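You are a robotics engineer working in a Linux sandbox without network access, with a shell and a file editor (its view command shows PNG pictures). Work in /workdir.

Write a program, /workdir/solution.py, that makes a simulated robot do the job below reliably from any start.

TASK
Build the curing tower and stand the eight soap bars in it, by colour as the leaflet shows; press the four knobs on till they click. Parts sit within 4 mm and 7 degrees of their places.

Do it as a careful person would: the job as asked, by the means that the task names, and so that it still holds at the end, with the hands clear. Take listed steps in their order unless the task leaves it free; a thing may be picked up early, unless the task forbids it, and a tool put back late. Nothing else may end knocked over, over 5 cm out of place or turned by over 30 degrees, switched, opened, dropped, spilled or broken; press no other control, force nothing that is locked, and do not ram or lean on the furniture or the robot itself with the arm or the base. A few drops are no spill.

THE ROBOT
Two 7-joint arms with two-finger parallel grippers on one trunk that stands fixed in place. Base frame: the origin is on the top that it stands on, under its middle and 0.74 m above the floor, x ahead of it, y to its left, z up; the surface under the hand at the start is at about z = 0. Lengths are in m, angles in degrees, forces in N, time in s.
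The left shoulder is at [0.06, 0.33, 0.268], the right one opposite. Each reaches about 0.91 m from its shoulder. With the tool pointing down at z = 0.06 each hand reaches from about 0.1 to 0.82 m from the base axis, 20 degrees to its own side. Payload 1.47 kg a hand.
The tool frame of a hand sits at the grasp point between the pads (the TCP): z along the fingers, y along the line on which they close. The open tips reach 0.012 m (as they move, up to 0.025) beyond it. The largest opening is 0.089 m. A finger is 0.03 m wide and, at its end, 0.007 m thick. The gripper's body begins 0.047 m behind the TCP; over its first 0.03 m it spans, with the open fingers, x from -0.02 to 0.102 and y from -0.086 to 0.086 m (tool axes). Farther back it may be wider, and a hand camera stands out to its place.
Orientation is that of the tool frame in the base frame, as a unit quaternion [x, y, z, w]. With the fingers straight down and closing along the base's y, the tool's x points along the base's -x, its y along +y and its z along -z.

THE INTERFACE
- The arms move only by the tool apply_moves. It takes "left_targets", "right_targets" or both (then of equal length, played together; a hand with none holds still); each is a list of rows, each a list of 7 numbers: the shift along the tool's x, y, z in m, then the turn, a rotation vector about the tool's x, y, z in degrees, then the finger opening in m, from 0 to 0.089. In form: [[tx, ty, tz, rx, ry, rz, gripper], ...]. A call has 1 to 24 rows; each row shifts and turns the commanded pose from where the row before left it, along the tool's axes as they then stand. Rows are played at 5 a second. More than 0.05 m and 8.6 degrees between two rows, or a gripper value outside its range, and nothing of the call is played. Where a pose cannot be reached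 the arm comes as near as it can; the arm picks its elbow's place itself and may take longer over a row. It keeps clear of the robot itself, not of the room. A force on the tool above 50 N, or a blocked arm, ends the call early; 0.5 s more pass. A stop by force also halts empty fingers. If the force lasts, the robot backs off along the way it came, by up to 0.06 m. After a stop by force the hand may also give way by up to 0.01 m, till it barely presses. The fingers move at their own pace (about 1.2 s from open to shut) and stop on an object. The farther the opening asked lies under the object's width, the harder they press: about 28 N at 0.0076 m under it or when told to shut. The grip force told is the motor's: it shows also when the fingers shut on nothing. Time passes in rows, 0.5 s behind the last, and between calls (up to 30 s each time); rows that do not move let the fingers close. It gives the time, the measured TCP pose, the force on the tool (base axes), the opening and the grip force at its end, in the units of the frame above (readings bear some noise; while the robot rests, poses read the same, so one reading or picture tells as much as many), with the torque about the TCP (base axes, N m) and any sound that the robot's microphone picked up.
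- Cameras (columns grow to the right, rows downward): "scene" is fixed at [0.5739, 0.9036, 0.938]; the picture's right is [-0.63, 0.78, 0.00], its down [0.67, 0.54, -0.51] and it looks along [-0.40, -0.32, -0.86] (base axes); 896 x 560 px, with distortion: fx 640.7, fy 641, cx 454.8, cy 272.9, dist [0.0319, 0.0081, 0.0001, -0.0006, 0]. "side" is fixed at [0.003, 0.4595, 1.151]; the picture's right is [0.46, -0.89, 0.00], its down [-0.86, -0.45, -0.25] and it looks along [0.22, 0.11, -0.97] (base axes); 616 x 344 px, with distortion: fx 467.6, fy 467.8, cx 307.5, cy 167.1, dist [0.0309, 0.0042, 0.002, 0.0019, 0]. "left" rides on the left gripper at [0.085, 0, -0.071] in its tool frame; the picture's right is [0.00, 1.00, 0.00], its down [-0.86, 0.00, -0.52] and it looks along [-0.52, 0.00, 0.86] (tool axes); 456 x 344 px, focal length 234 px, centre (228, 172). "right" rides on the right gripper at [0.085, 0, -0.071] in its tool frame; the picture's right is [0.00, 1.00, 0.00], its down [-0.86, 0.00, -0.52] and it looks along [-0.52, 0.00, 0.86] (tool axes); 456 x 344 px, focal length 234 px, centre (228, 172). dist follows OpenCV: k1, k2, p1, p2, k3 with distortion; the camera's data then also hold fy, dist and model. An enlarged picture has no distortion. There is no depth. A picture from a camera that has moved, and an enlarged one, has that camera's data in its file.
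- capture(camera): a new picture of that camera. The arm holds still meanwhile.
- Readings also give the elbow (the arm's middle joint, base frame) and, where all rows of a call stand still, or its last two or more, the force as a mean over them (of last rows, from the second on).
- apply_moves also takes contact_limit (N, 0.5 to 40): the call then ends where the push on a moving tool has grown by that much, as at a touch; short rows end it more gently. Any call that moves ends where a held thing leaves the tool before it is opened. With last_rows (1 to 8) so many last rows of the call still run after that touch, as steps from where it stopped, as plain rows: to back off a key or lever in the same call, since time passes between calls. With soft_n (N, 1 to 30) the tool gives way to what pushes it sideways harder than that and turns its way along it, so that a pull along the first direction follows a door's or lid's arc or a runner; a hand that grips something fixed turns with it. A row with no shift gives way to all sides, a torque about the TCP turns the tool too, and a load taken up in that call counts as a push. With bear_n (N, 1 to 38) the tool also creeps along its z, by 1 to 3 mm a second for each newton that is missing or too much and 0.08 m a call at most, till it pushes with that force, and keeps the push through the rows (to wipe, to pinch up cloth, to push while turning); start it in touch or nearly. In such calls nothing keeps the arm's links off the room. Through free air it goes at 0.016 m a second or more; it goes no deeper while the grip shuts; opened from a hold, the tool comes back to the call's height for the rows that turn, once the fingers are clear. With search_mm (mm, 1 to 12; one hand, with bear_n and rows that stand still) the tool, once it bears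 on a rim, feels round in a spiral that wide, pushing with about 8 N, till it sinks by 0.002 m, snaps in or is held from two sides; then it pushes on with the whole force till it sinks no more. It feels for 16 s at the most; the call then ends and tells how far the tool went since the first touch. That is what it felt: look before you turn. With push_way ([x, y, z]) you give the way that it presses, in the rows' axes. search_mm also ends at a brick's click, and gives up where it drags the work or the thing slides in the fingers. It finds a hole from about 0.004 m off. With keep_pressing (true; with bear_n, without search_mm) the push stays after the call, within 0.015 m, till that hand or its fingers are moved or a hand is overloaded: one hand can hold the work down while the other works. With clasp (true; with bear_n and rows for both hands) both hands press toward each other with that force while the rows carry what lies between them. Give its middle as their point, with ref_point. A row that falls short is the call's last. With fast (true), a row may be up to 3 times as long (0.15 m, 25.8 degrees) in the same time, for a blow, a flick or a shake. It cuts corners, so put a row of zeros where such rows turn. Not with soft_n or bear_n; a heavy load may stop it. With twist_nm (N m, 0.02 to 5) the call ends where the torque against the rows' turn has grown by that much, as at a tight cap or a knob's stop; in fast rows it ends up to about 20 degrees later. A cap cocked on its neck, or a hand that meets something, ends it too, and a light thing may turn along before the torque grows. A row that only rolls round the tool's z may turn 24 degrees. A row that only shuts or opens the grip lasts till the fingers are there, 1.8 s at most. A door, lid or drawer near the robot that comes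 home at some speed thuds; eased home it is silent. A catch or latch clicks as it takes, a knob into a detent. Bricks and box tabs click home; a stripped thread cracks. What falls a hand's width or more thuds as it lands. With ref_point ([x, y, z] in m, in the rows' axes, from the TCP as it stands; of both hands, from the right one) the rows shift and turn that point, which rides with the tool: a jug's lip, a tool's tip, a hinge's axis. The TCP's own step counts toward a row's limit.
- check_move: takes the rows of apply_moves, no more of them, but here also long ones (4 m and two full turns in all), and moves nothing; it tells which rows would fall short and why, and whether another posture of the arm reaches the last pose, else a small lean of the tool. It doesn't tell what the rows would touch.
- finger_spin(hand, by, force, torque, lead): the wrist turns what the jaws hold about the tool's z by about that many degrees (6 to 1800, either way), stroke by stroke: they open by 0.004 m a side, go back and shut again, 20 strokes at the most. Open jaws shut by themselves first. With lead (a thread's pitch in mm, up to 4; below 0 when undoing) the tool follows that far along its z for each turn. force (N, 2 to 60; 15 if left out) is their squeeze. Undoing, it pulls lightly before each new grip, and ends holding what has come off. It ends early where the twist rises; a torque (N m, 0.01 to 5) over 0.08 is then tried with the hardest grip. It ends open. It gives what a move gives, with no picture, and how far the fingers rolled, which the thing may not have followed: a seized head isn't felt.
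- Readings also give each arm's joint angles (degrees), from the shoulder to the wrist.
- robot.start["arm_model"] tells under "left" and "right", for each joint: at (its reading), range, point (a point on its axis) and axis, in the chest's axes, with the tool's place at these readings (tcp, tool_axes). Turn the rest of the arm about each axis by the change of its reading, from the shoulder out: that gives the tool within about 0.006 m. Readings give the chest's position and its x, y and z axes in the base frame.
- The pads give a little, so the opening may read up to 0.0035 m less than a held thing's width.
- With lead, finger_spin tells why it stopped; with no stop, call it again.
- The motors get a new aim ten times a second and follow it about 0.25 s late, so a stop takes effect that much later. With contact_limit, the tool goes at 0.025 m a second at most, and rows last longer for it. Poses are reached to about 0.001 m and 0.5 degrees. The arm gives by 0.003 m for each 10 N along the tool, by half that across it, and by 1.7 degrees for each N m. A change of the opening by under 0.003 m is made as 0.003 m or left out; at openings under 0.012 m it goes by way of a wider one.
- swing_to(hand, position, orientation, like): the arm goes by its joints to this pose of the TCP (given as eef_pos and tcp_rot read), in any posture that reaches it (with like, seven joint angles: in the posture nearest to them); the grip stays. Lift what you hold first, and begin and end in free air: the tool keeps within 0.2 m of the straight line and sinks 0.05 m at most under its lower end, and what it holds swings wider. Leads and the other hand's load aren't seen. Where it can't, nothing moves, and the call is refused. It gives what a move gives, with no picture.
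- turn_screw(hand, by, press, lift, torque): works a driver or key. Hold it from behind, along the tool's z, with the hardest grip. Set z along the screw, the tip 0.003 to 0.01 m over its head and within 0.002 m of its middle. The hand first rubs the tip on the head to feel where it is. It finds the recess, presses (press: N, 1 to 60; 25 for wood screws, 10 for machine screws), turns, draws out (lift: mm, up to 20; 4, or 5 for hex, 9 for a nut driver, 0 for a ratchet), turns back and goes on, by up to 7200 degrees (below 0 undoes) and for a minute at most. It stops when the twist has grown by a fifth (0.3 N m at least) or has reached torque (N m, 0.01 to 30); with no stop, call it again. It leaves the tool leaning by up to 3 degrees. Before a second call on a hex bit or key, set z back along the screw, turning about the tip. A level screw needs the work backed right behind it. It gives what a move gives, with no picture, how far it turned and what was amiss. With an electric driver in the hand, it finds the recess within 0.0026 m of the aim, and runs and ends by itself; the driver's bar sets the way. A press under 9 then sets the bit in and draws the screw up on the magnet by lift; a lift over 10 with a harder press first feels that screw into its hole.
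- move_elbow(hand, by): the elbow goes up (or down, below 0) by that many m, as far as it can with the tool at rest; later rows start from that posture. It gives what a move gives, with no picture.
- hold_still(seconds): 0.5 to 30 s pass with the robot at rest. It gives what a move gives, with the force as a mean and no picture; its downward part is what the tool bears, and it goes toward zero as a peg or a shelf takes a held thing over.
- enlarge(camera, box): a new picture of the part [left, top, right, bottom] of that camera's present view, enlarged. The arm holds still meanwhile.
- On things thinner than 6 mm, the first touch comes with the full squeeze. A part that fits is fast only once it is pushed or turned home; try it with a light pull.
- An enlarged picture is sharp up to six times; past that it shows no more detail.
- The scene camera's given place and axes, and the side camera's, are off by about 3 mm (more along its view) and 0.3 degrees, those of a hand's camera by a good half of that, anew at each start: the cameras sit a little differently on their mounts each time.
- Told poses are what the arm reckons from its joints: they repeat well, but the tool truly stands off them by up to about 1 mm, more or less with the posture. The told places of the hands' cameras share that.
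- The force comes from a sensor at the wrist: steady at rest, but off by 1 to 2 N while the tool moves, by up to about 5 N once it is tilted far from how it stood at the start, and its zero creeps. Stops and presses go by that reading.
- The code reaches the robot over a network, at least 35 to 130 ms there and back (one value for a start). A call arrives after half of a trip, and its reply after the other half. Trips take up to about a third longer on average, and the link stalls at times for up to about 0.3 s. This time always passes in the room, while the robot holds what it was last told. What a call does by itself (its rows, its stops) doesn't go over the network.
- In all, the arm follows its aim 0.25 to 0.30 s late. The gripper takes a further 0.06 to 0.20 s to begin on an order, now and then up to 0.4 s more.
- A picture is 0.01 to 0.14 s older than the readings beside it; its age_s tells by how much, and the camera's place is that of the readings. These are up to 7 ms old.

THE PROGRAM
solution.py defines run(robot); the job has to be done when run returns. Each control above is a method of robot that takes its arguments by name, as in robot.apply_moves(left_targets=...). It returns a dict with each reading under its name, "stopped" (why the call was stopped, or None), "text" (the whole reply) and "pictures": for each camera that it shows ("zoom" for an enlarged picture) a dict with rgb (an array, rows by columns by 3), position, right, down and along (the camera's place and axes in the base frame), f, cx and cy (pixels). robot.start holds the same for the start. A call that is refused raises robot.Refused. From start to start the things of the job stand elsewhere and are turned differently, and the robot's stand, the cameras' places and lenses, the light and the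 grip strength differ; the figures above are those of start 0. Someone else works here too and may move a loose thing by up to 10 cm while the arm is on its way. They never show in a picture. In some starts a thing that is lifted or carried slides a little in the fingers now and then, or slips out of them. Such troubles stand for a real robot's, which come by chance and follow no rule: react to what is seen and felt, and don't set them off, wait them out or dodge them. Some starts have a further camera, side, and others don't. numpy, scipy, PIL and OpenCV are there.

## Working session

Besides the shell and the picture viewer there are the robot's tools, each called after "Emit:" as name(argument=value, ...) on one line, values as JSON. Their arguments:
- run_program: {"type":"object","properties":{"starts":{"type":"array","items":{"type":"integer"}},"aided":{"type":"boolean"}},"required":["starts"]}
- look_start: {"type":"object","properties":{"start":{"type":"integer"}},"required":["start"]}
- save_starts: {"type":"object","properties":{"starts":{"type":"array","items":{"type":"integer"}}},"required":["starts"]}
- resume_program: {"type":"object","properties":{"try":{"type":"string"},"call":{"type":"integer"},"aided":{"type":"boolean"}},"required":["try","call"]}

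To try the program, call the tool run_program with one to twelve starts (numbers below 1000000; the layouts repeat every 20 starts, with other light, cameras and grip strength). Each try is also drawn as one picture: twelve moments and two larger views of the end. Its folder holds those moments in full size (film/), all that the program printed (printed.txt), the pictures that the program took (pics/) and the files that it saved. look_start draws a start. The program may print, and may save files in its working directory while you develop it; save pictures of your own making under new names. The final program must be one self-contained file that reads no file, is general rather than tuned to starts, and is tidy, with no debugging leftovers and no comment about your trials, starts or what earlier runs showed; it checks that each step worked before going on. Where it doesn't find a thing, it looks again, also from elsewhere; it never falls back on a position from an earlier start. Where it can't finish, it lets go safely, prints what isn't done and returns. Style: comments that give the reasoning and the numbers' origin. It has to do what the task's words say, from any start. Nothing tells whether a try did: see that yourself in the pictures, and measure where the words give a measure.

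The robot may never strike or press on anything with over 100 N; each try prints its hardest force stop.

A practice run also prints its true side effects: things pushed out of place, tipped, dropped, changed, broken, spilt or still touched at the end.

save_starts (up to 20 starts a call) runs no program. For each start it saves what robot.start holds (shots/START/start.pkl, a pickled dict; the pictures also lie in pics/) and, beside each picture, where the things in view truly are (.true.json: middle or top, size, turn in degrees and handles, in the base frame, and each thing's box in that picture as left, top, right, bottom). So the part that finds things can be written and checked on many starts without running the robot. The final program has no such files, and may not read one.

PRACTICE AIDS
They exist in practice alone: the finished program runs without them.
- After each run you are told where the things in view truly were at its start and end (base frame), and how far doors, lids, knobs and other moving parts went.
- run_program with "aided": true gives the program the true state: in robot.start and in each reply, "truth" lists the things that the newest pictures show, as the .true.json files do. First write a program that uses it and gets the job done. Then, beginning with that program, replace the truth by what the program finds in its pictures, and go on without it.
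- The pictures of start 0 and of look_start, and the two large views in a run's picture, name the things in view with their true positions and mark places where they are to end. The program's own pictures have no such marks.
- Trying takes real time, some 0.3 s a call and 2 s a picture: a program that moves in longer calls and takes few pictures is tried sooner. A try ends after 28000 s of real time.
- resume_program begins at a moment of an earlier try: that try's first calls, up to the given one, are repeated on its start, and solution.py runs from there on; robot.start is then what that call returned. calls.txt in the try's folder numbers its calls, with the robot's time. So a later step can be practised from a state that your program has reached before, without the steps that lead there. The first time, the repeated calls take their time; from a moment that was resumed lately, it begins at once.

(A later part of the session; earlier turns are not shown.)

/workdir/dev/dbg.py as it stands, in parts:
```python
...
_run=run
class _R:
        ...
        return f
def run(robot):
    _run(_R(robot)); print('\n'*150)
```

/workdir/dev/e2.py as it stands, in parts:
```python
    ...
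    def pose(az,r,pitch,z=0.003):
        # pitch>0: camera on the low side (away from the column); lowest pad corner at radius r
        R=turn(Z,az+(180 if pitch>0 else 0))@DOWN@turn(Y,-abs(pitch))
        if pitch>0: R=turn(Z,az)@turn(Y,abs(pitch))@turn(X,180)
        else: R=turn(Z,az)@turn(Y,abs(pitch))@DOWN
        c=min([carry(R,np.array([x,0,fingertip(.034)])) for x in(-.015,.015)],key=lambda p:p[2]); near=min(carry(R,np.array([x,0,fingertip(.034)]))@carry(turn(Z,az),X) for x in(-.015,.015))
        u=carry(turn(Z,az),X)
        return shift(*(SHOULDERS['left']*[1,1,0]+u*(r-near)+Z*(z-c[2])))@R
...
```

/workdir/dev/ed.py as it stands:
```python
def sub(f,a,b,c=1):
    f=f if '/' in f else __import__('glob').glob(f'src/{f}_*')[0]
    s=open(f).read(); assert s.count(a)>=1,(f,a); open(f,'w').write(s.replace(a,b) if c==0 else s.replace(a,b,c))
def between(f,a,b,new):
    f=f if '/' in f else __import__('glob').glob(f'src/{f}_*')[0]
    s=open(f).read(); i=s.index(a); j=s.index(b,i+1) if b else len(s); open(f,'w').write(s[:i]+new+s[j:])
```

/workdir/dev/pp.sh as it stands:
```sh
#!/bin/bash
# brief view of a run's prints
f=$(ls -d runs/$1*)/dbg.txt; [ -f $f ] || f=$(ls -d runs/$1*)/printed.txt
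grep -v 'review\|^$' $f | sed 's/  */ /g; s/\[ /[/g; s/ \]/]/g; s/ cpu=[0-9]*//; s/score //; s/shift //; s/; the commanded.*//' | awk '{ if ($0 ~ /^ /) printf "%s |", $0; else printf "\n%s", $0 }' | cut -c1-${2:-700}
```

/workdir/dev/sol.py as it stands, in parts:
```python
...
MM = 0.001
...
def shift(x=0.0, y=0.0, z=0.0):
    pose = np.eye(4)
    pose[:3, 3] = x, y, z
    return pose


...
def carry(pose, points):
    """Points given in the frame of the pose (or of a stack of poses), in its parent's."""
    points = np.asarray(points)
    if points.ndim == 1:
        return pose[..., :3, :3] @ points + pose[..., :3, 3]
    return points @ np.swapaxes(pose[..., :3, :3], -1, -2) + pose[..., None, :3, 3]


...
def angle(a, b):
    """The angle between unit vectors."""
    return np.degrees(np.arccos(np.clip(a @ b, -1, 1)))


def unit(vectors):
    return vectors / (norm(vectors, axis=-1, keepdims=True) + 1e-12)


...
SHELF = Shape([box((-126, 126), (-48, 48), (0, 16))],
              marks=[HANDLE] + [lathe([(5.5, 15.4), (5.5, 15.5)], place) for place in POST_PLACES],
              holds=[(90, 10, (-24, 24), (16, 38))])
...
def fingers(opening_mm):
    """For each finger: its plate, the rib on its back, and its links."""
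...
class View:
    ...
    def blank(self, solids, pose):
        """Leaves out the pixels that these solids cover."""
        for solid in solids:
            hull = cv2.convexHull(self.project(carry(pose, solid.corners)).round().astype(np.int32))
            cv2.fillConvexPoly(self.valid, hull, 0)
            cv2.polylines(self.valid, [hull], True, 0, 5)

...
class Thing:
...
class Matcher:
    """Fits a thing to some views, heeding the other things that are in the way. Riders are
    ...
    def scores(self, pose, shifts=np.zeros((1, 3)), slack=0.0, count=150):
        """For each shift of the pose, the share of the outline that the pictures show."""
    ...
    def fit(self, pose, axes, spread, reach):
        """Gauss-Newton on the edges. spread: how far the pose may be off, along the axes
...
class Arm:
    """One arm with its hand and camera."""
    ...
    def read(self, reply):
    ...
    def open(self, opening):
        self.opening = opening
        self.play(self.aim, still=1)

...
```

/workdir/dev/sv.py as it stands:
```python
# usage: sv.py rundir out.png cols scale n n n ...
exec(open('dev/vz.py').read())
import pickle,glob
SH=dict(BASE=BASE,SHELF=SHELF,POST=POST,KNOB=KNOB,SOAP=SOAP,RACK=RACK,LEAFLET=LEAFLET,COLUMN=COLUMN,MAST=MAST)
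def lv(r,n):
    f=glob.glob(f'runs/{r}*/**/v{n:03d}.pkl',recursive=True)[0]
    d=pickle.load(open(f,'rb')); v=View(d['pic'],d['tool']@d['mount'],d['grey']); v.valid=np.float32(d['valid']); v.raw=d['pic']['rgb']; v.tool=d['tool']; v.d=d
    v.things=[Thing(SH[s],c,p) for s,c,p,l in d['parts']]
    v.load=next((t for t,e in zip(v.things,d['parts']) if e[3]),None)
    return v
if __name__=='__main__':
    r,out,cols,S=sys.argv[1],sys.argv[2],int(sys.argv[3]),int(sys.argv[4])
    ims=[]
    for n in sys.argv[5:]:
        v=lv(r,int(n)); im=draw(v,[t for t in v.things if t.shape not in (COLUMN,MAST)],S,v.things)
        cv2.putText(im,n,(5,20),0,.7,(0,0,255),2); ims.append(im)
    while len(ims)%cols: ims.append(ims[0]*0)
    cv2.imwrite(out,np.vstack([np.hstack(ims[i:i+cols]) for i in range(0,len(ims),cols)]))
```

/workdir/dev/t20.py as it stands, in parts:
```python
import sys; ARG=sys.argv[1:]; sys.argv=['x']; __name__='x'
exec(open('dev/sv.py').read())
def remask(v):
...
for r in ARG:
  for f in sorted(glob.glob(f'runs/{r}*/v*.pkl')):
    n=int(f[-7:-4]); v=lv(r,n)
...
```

```bash
cd /workdir
python3 - <<'P'
exec(open('dev/ed.py').read())
sub('dev/dbg.py',"""def run(robot):
    _run(_R(robot)); print('\\n'*150)""","""_print=print; _dbg=[]
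def print(*a):
    if not _dbg: _dbg.append(open('dbg.txt','w'))
    s=' '.join(map(str,a)); _dbg[0].write(s+'\\n'); _dbg[0].flush()
    if not s.startswith((' ','found','==')): _print(s[:110])
def run(robot):
    _run(_R(robot)); print(f'time {Arm.time:.0f} looks {_n[0]} cpu {_tm.process_time():.0f}')""")
P
cat > dev/t21.py <<'E'
import sys; ARG=sys.argv[1:]; sys.argv=['x']; __name__='x'
exec(open('dev/sv.py').read())
import time
def remask(v):
    v.valid=np.pad(np.ones(np.subtract(v.light.shape,4),np.float32),2); v.blank(fingers(round(v.d['width']/MM)+12),v.tool)
def cases(runs):
  for r in runs:
    for f in sorted(glob.glob(f'runs/{r}*/v*.pkl')):
        n=int(f[-7:-4]); v=lv(r,n)
        if not v.load or not v.d['truth']: continue
        L=v.load; c=L.centre+.011*Z*(L.shape is SHELF)
        o=min(v.d['truth'],key=lambda o:norm(o['centre']-c))
        if norm(o['centre']-c)>.02: continue
        remask(v); yield r,n,v,L,np.array(o['centre'])-c,o['tilt']
if ARG:
  for r,n,v,L,off,tilt in cases(ARG):
    y=v.tool[:3,1]; down=unit(y*y[2]-Z); axes=np.array([down,np.cross(y,down),y])
    if abs(angle(L.pose[:3,2],Z)-tilt)>3: continue
    true=shift(*(off@down)*down)@L.pose
    line=f"{r[-2:]} {n} {L.colour[:4]} off {(axes@off/MM)[:2].round(1)}"
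    for col in ('any',L.colour):
        M=Matcher(Thing(L.shape,col,L.pose),[v],[t for t in v.things if t is not L]); line+=' |'
        for s in (-.004,0,.004,.008,.012,.016):
            p=M.fit(shift(*s*down)@true,axes,(1.5,.7,.2,.1,.1,1),.002); line+=f" {M.scores(p)[0]:.2f}@{(carry(p,L.shape.centre)-carry(true,L.shape.centre))@down/MM:.0f}"
    print(line)
E
python3 dev/t21.py 017_start0 017_start22 017_start23 | awk 'NR%2==1' | head -50
```

```text
t0 8 purp off [-1.1  1.2] | 0.77@-3 0.97@1 0.71@4 0.64@10 0.51@13 0.44@16 | 0.35@-4 0.50@1 0.27@4 0.17@8 0.17@12 0.18@16
t0 12 gree off [-0.2 -0. ] | 0.91@-2 0.93@1 0.88@3 0.54@8 0.47@14 0.47@16 | 0.35@-3 0.52@1 0.21@4 0.19@8 0.18@12 0.17@16
t0 16 gree off [-0.2  0.8] | 0.63@-4 0.96@1 0.86@4 0.69@7 0.47@12 0.52@16 | 0.12@-4 0.38@0 0.21@4 0.09@8 0.09@12 0.09@16
t0 20 gree off [ 8.6 -7.6] | 0.65@-4 0.57@-0 0.55@3 0.48@8 0.42@11 0.40@16 | 0.26@-4 0.16@0 0.08@4 0.04@8 0.07@12 0.05@16
t0 27 gree off [-1.4  0.5] | 0.76@-3 0.91@1 0.92@2 0.38@7 0.54@13 0.55@16 | 0.09@-4 0.40@1 0.36@2 0.01@8 0.01@12 0.00@16
t0 31 purp off [-0.6  0.7] | 0.64@-3 0.89@1 0.86@4 0.67@7 0.57@12 0.64@17 | 0.23@-4 0.49@1 0.28@3 0.15@8 0.13@12 0.15@16
t0 35 brow off [-0.6  1.3] | 0.79@-4 0.89@1 0.86@4 0.84@8 0.87@13 0.85@16 | 0.52@-4 0.64@1 0.58@4 0.54@8 0.50@12 0.46@16
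t0 40 brow off [-0.1  1.4] | 0.91@-2 0.99@1 0.99@3 0.94@6 0.80@12 0.82@15 | 0.56@-2 0.68@1 0.66@3 0.52@7 0.47@11 0.44@16
t0 44 brow off [-0.4  0.7] | 0.86@-4 0.95@1 0.96@3 0.84@7 0.77@12 0.76@16 | 0.42@-3 0.53@1 0.48@3 0.42@7 0.38@12 0.35@16
t0 48 brow off [-1.  1.] | 0.91@-2 0.99@1 0.96@3 0.94@6 0.80@11 0.77@16 | 0.49@-3 0.57@1 0.57@2 0.51@6 0.38@11 0.33@16
t0 52 wood off [3.6 1. ] | 0.57@-5 0.72@0 0.38@3 0.17@9 0.18@12 0.36@17 | 0.34@-2 0.62@0 0.62@0 0.02@8 0.05@12 0.07@15
t0 59 whit off [ 1.6 -0.4] | 0.77@-1 0.79@-0 0.36@3 0.39@8 0.42@13 0.41@16 | 0.29@-4 0.30@-0 0.09@4 0.10@8 0.19@14 0.17@15
t0 65 whit off [1.5 0.8] | 0.45@-3 0.82@0 0.49@3 0.41@6 0.41@11 0.40@15 | 0.14@-3 0.31@0 0.27@4 0.24@7 0.24@13 0.22@16
t0 68 yell off [-0.1  0.9] | 0.60@-4 0.96@0 0.97@3 0.67@8 0.69@10 0.63@16 | 0.29@-4 0.46@1 0.41@3 0.24@8 0.22@12 0.19@16
t0 72 pink off [-0.1  0.2] | 0.39@-4 0.92@1 0.34@4 0.31@9 0.58@13 0.55@15 | 0.51@-2 0.77@1 0.17@4 0.16@8 0.15@12 0.13@16
t0 76 pink off [-0.1  1.4] | 0.37@-4 0.94@1 0.94@1 0.49@8 0.36@12 0.51@17 | 0.21@-4 0.72@1 0.73@2 0.17@8 0.17@12 0.14@16
t0 80 yell off [-0.7  0.5] | 0.61@-3 1.00@1 0.37@5 0.53@8 0.64@11 0.47@15 | 0.12@-4 0.76@1 0.16@4 0.18@8 0.18@12 0.18@16
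22 10 purp off [-0.9  1.5] | 0.77@-3 0.94@1 0.94@1 0.68@9 0.60@12 0.44@16 | 0.33@-4 0.53@1 0.28@4 0.20@8 0.21@12 0.18@16
22 16 gree off [-0.5  0.7] | 0.80@-2 0.96@1 0.93@5 0.94@6 0.72@11 0.50@16 | 0.41@-3 0.45@1 0.44@2 0.29@7 0.24@11 0.09@16
22 20 gree off [-0.4 -1.2] | 0.70@-0 0.75@1 0.76@2 0.82@5 0.46@12 0.48@16 | 0.33@-3 0.35@1 0.25@3 0.12@7 0.05@12 0.01@16
23 9 purp off [-0.5  0.4] | 0.85@-1 0.98@1 0.98@5 0.98@5 0.67@12 0.54@16 | 0.43@-3 0.49@1 0.45@4 0.31@7 0.11@12 0.11@16
23 13 gree off [-0.9  0.9] | 0.84@-1 0.94@1 0.95@5 0.94@6 0.82@11 0.45@16 | 0.34@-4 0.40@1 0.19@4 0.15@7 0.07@12 0.03@16
```

```bash
cd /workdir; grep -h -A1 search_mm runs/01[5-7]*/log.txt | grep -v '^--' | sed 's/\\n.*//' | cut -c1-420 | grep -v '^apply' ; grep -h -A1 search_mm runs/017_start0/log.txt | head -2; for r in 017_start22 017_start23; do dev/pp.sh $r 1500 | grep -v '^found' | sed 's/\[v\([0-9]*\) t=[0-9]*\]/v\1/g' | head -12 | cut -c1-1100; done
```

```text
    "time_s: 87.7
    "time_s: 205.9
    "time_s: 230.7
    "time_s: 287.7
    "time_s: 399.0
    "time_s: 417.8
    "time_s: 452.8
    "time_s: 208.4
apply_moves {'left_targets': (3, [0.0, -0.0, 0.0, 0.0, -0.0, 0.0], 0.0), 'bear_n': 6, 'push_way': [0.2557345924204951, -0.004996377626220989, 0.9667341177646205], 'search_mm': 5}
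    "time_s: 87.7\nleft_eef_pos: [0.2206, 0.435, 0.0675]\nleft_tcp_rot: [0.992, 0.003, -0.13, 0.007]\nleft_wrist_force: [1.1, -0.4, 0.7]\nleft_mean force: [-0.35, -0.89, 4.62]\nleft_wrist_torque: [-0.02, 0.04, -0.02]\nleft_grip_width: 0.022\nleft_grip_force: 28.0\nleft_joint angles: [-28.1, -28.4, 0.8, 171.2, -7.3, 51.0, -21.8]\nleft_elbow: [-0.022, 0.2861, 0.551]\nright_eef_pos: [0.3435, -0.6128, 0.3469]\nright_tcp_rot: [0.924, -0.383, 0.0, -0.001]\nright_wrist_force: [-0.1, -0.1, -0.1]\nright_mean force: [-0.06, 0.06, -0.03]\nright_wrist_torque: [0.01, -0.01, 0.0]\nright_grip_width: 0.0887\nright_grip_force: 0.1\nright_joint angles: [-44.4, -15.1, -0.5, 113.1, 0.0, 82.0, 0.2]\nright_elbow: [0.041, -0.3119, 0.565]\nleft joints allow a turn about the tool's z of: [200.0, -220.0]\nthe left tool went since the first touch: [-0.0013, 0.0005, -0.0049]\nchest position: [-0.0001, -0.0, 0.2679]\nchest axes: [[1.0, 0.0, 0"
 v1 | v2 | v3 | v4 | v5 | v6 |
== purple bar [-0.066 0.] take left at [0.081 0.511 0.024] width 0.022 tool [-0. -7. 51.] tilt 15 | v7 | stopped apply_moves stopped in row 1 (left hand): the held thing left the tool |
purple bar: the part slipped out of the fingers v8 |
== green bar [-0.024 0.] take left at [0.377 0.618 0.024] width 0.022 tool [0. 7. 51.] tilt 15 | v13 | stopped apply_moves stopped in row 3 (left hand): the held thing left the tool |
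green bar: the part slipped out of the fingers v14 |
== green bar [0.024 0.] take left at [0.385 0.616 0.024] width 0.056 tool [16. 0. 7.] tilt 45 | v19 | v20 TRUE [-0.4 -1.2 -0.4] tilt 90 | load 0.77 [2.6 0.4 0.] turn -0.2 | v21 |
green bar: the hand cannot get at the part
green bar: the hand cannot get at the part
green bar: the hand cannot get at the part
green bar: the hand cannot get at the part
green bar: the hand cannot get at the part
green bar: the hand cannot get at the part
 v1 | v2 | v3 | v4 | v5 | v6 |
== purple bar [-0.066 0.] take left at [0.02 0.496 0.024] width 0.022 tool [0. 7. 51.] tilt 15 | v7 | v8 TRUE [0.3 0.1 0.2] tilt 0 | load 0.97 [0.7 -0.7 -0.1] turn -0.1 | tower 0.86 [1. -0.3 -0.4] turn -0.41 | v9 TRUE [-0.5 0.4 -0.4] tilt 0 | load 0.98 [0.3 -0.3 0.] turn 0.1 | tower 0.92 [0. 0.6 -0.1] turn -0.00 | touch at [-0.1 0.3 -1.8] | v10 | tower 0.85 [0.1 0.3 0.] turn -0.25 | seated 0.56 off [0.1 -0.4 -0.3] [1.3 0. 0.1] |
== green bar [-0.024 0.] take left at [0.199 0.68 0.024] width 0.022 tool [0. 7. 51.] tilt 15 | v11 | v12 TRUE [0.3 0.9 -0.2] tilt 0 | load 0.95 [1.4 -0. -0.] turn 0.3 | tower 0.87 [-0.3 -0.5 -0.3] turn 0.27 | v13 TRUE [-0.9 0.9 -0.2] tilt 0 | load 0.94 [4.4 -0.2 -0.] turn -0.3 | tower 0.93 [0.1 0.1 -0.3] turn 0.09 | touch at [0.2 -0.3 -5.1] | v14 | tower 0.73 [-1.3 -0.8 -0.1] turn -0.21 | seated 0.62 off [0.3 1.2 1.1] [5.3 0. -0.1] |
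green bar: the part sits askew take left at [0.178 0.747 0.024] width 0.022 tool [0. 7. 51.] tilt 15 | v15 | v16 TRUE [-0.1 0.7 -0.4] tilt 0 | load 0.93 [0.6 -0.5 -0.] turn -0.1 | tower 0.86 [1.3 0.3 -0.1] turn 0.20 | MISS [4.6 0.6 7.9] | MISS [2.5 -0.2 1.8] |
green bar: the arm did not get there: None MISS [-6.5 0. -10.1] | v17 TRUE [25.2 -1.3 0.4] tilt 10 | load 0.46 [-2.5 0.4 0.] turn 0.4 | tower 0.85 [-0. -0. -0.1] turn 0.04 | MISS [2. 0.2 6.3] | MISS [2.5 -0.4 1.9] |
green bar: the arm did not get there: None MISS [-4. 0.4 -8.7] | v18 TRUE [18.6 0.5 0.] tilt 8 | load 0.31 [7.4 0.1 -0.] turn -0.1 | tower 0.84 [0. 0.2 -0.] turn -0.10 | v19 TRUE [11.8 1.1 0.2] tilt 8 | load 0.31 [12.1 0.4 -0.] turn 0.4 | tower 0.90 [0.1 -0. 0.1] turn -0.06 | touch at [-0.3 -0.1 3.1] | SEARCH to [1.7 0.9 -2.3] | MISS [-0.8 0.5 -3.2] | v20 | tower 0.51 [-1.6 -0.4 0.] turn -0.10 | seated 0.05 off [-0. 0.2 -0.2] [-0.3 -0. 0.] |
green bar: the part is not in its seat v21 | v22 | v23 | v24 | v25 | v26 |
green bar: the hand cannot get at the part v27 | v28 | v29 | v30 | v31 | v32 | v33 | v34 | v35 | v36 | v37 | v38 |
green bar: the part is not where it was seen v40 | v41 | v42 | v43 | v44 | v45 | v46 | v47 | v48 | v49 |
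green bar: the part is not where it was seen v51 |
green bar: the part is not where it was seen v63 | v64 | v65 | v66 | v67 |
Not done: green bar, green bar, purple bar, post, post, post, post, shelf, knob, knob, knob, knob, yellow bar, pink bar, pink bar, yellow bar
```

```bash
cd /workdir; grep -h -A1 search_mm runs/01[5-7]*/log.txt | grep -v '^--' | grep -v '^apply' | sed 's/.*since the first touch//' | cut -c1-300; grep -rh -i "search\|felt\|sank\|held from" runs/01[01]*/printed.txt | cut -c1-300 | head; cat runs/017_start0/calls.txt | grep -i -n search | head -3; ls runs/017_start0 | grep -v pkl
```

```text
: [-0.0013, 0.0005, -0.0049]\nchest position: [-0.0001, -0.0, 0.2679]\nchest axes: [[1.0, 0.0, 0"
    "time_s: 205.9\nleft_eef_pos: [0.2103, 0.5232, 0.0782]\nleft_tcp_rot: [0.989, 0.004, 0.148, -0.001]\nleft_wrist_force: [-2.5, 2.6, 5.1]\nleft_mean force: [0.77, -0.26, 4.69]\nleft_wrist_torque: [0.12, 0.3, -0.08]\nleft_grip_width: 0.022\nleft_grip_force: 27.9\nleft_joint angles: [-58.0, -37.7, -
: [-0.0058, -0.001, -0.0089]\nchest position: [-0.0001, -0.0, 0.2679]\nchest axes: [[1.0, 0.0, 0.0], "
: [-0.0015, 0.0023, -0.001]\nchest position: [-0.0001, -0.0, 0.2679]\nchest axes: [[1.0, 0.0, "
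: [0.002, -0.0019, -0.0014]\nchest position: [-0.0001, -0.0, 0.2679]\nchest axes: [[1.0, 0.0, 0.00"
: [-0.0008, -0.0008, -0.0202]\nchest position: [-0.0001, -0.0, 0.2679]\nchest axes: [[1.0, 0.0, 0"
: [-0.0001, 0.0004, -0.0203]\nchest position: [-0.0001, -0.0, 0.2679]\nchest axes: [[1.0, 0.0, 0"
: [0.0018, 0.0011, -0.0051]\nchest position: [-0.0001, -0.0001, 0.2682]\nchest axes: [[1.0, 0.0, 0.00"
search t 109.0 p [184.3 609.6 105.9] err [0. 0. 0.] F [0.  0.2 0.7] T [2. 2. 1.] w 0.02 25.7 stopped in row 3 (left hand): it sank and bears again, or is held from two sides; the commanded pose is now the measured one []
['the left tool went since the first touch: [-0.0005, 0.0009, -0.0198]', 'stopped in row 3 (left hand): it sank and bears again, or is held from two sides; the commanded pose is now the measured one']
search t 130.9 p [247.9 393.  105.6] err [0. 0. 0.] F [ 0.2 -0.1  0.7] T [ 2.  2. -1.] w 0.02 25.8 stopped in row 3 (left hand): it sank and bears again, or is held from two sides; the commanded pose is now the measured one []
['the left tool went since the first touch: [0.0007, -0.0009, -0.0204]', 'stopped in row 3 (left hand): it sank and bears again, or is held from two sides; the commanded pose is now the measured one']
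calls.txt
film
film.png
log.txt
pics
printed.txt
solution.py
```

```bash
cd /workdir; grep -n -i "refus" runs/017_start2*/calls.txt | cut -c1-400 | head -20; head -5 runs/017_start21/calls.txt | cut -c1-300
```

```text
1 1.8 s apply_moves
2 2.8 s apply_moves
3 5.4 s swing_to
4 7.9 s swing_to
5 9.0 s hold_still
```

```bash
cd /workdir; grep -h 'review' runs/01[5-7]*/printed.txt | awk '$3=="0.00"{a[$2]=a[$2]" "$7"/"$5} END{for(k in a) print k,a[k]}'; echo; grep -h 'review' runs/017_start0/printed.txt runs/017_start22/printed.txt| awk '$3!="0.00"{a[$2]=a[$2]" "$7} END{for(k in a) print k,a[k]}'; grep -h 'tower' runs/017_start0/printed.txt | awk '{printf $3" "}'; echo; grep -h seated runs/017_start*/printed.txt | awk '{printf $3" "}'
```

```text
brown  0.83/0.72 0.80/1.00 0.76/0.73 0.87/0.73 0.66/0.72 0.56/0.72 0.78/0.72 0.84/0.73 0.70/0.72 0.59/0.72
purple  0.89/1.00 0.92/1.00 0.81/1.00 0.94/1.00 0.81/1.00 0.93/1.00 0.80/1.00 0.94/1.00 0.94/1.00 0.79/1.00
yellow  0.96/1.00 0.76/1.00
white  0.78/1.00 0.61/1.00 0.22/1.00 0.80/1.00 0.82/1.00 0.58/1.00 0.95/1.00
pink  0.98/1.00 0.97/1.00
wood  0.93/0.93 0.92/0.93
green  0.97/1.00 0.96/1.00 0.96/1.00 0.97/1.00 0.95/1.00 0.71/0.88 0.70/0.88 0.97/1.00 0.98/1.00 0.39/1.00 0.76/0.77 0.95/1.00 0.91/1.00 0.28/0.70 0.97/1.00 0.93/1.00 0.57/1.00 0.65/1.00 0.85/1.00 0.97/1.00 0.17/0.59 0.01/0.70 0.00/1.00 0.02/1.00

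brown  0.89 0.88 0.75 0.86 0.93
purple  0.77 0.99 0.81 0.82
white  0.91 0.69 0.94 0.75 0.67 0.81 0.41 0.93 0.73
yellow  0.77 0.68 0.61 0.94 0.94 0.93 0.53
pink  0.92 0.89 0.79 0.87 0.93 0.78
green  0.86
0.96 0.86 0.78 0.94 0.95 0.87 0.88 0.86 0.70 0.90 0.80 0.78 0.91 0.71 0.91 0.80 0.79 0.84 0.87 0.75 0.74 0.75 0.78 0.76 0.78 0.72 0.70 0.76 0.84 0.80 0.80 0.86 0.83 0.86 0.85 0.78 0.84 0.80 0.66 0.74 0.80 0.71 0.73 0.74 0.71 0.73 0.68 0.73 0.86 0.85 0.74 0.84 0.67 0.70 0.79 0.79 0.78 is 
0.67 0.82 0.44 0.74 0.79 0.70 0.90 0.93 0.65 0.69 0.82 0.51 0.93 0.71 0.54 0.59 0.56 0.30 0.62 0.58 0.56 0.62 0.05 
```

```bash
cd /workdir; grep -B4 -A4 'white 0.00 share 1.00 score 0.22' runs/01[5-7]*/printed.txt | cut -c1-170;  grep -h 'time_s\|^[0-9]* ' runs/017_start0/calls.txt | awk '{k=$4; d=$2-p; p=$2; n[k]++; t[k]+=d} END{for(k in n) print k,n[k],t[k]}'; grep cpu runs/017_start0/printed.txt | tail -1
```

```text
runs/016_start0/printed.txt-    heard pop swing_to
runs/016_start0/printed.txt-  [v64 t=608 cpu=109]
runs/016_start0/printed.txt-  load score 0.82 shift [ 22.6 -14.1   0.5] turn [-0.  -0.  -5.6]
runs/016_start0/printed.txt-  [v65 t=615 cpu=109]
runs/016_start0/printed.txt:  review white 0.00 share 1.00 score 0.22 moved [-9.1  6.3]
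runs/016_start0/printed.txt-Not done: knob, knob, knob, knob, yellow bar, pink bar, pink bar, yellow bar
swing_to 81 155.8
check_move 307 134.1
apply_moves 316 555.1
capture 82 9.5
hold_still 82 91
  [v82 t=942 cpu=166]
```

```bash
cd /workdir; grep -h -A1 '^check_move' runs/017*/log.txt | grep -v '^check_move\|^--' | sed 's/[0-9.]\+/N/g' | cut -c1-230 | sort | uniq -c | sort -rn | head
```

```text
    336     'every row is in reach'
     15     "left hand would fall short: row N (row N: the arm would meet the robot's body; short by N m and N degrees; another posture of the arm reaches the last pose)"
      3     'left hand would fall short: row N (row N: joint N, N at its end (N is at the shoulder); short by N m and N degrees; another posture of the arm reaches the last pose)'
```

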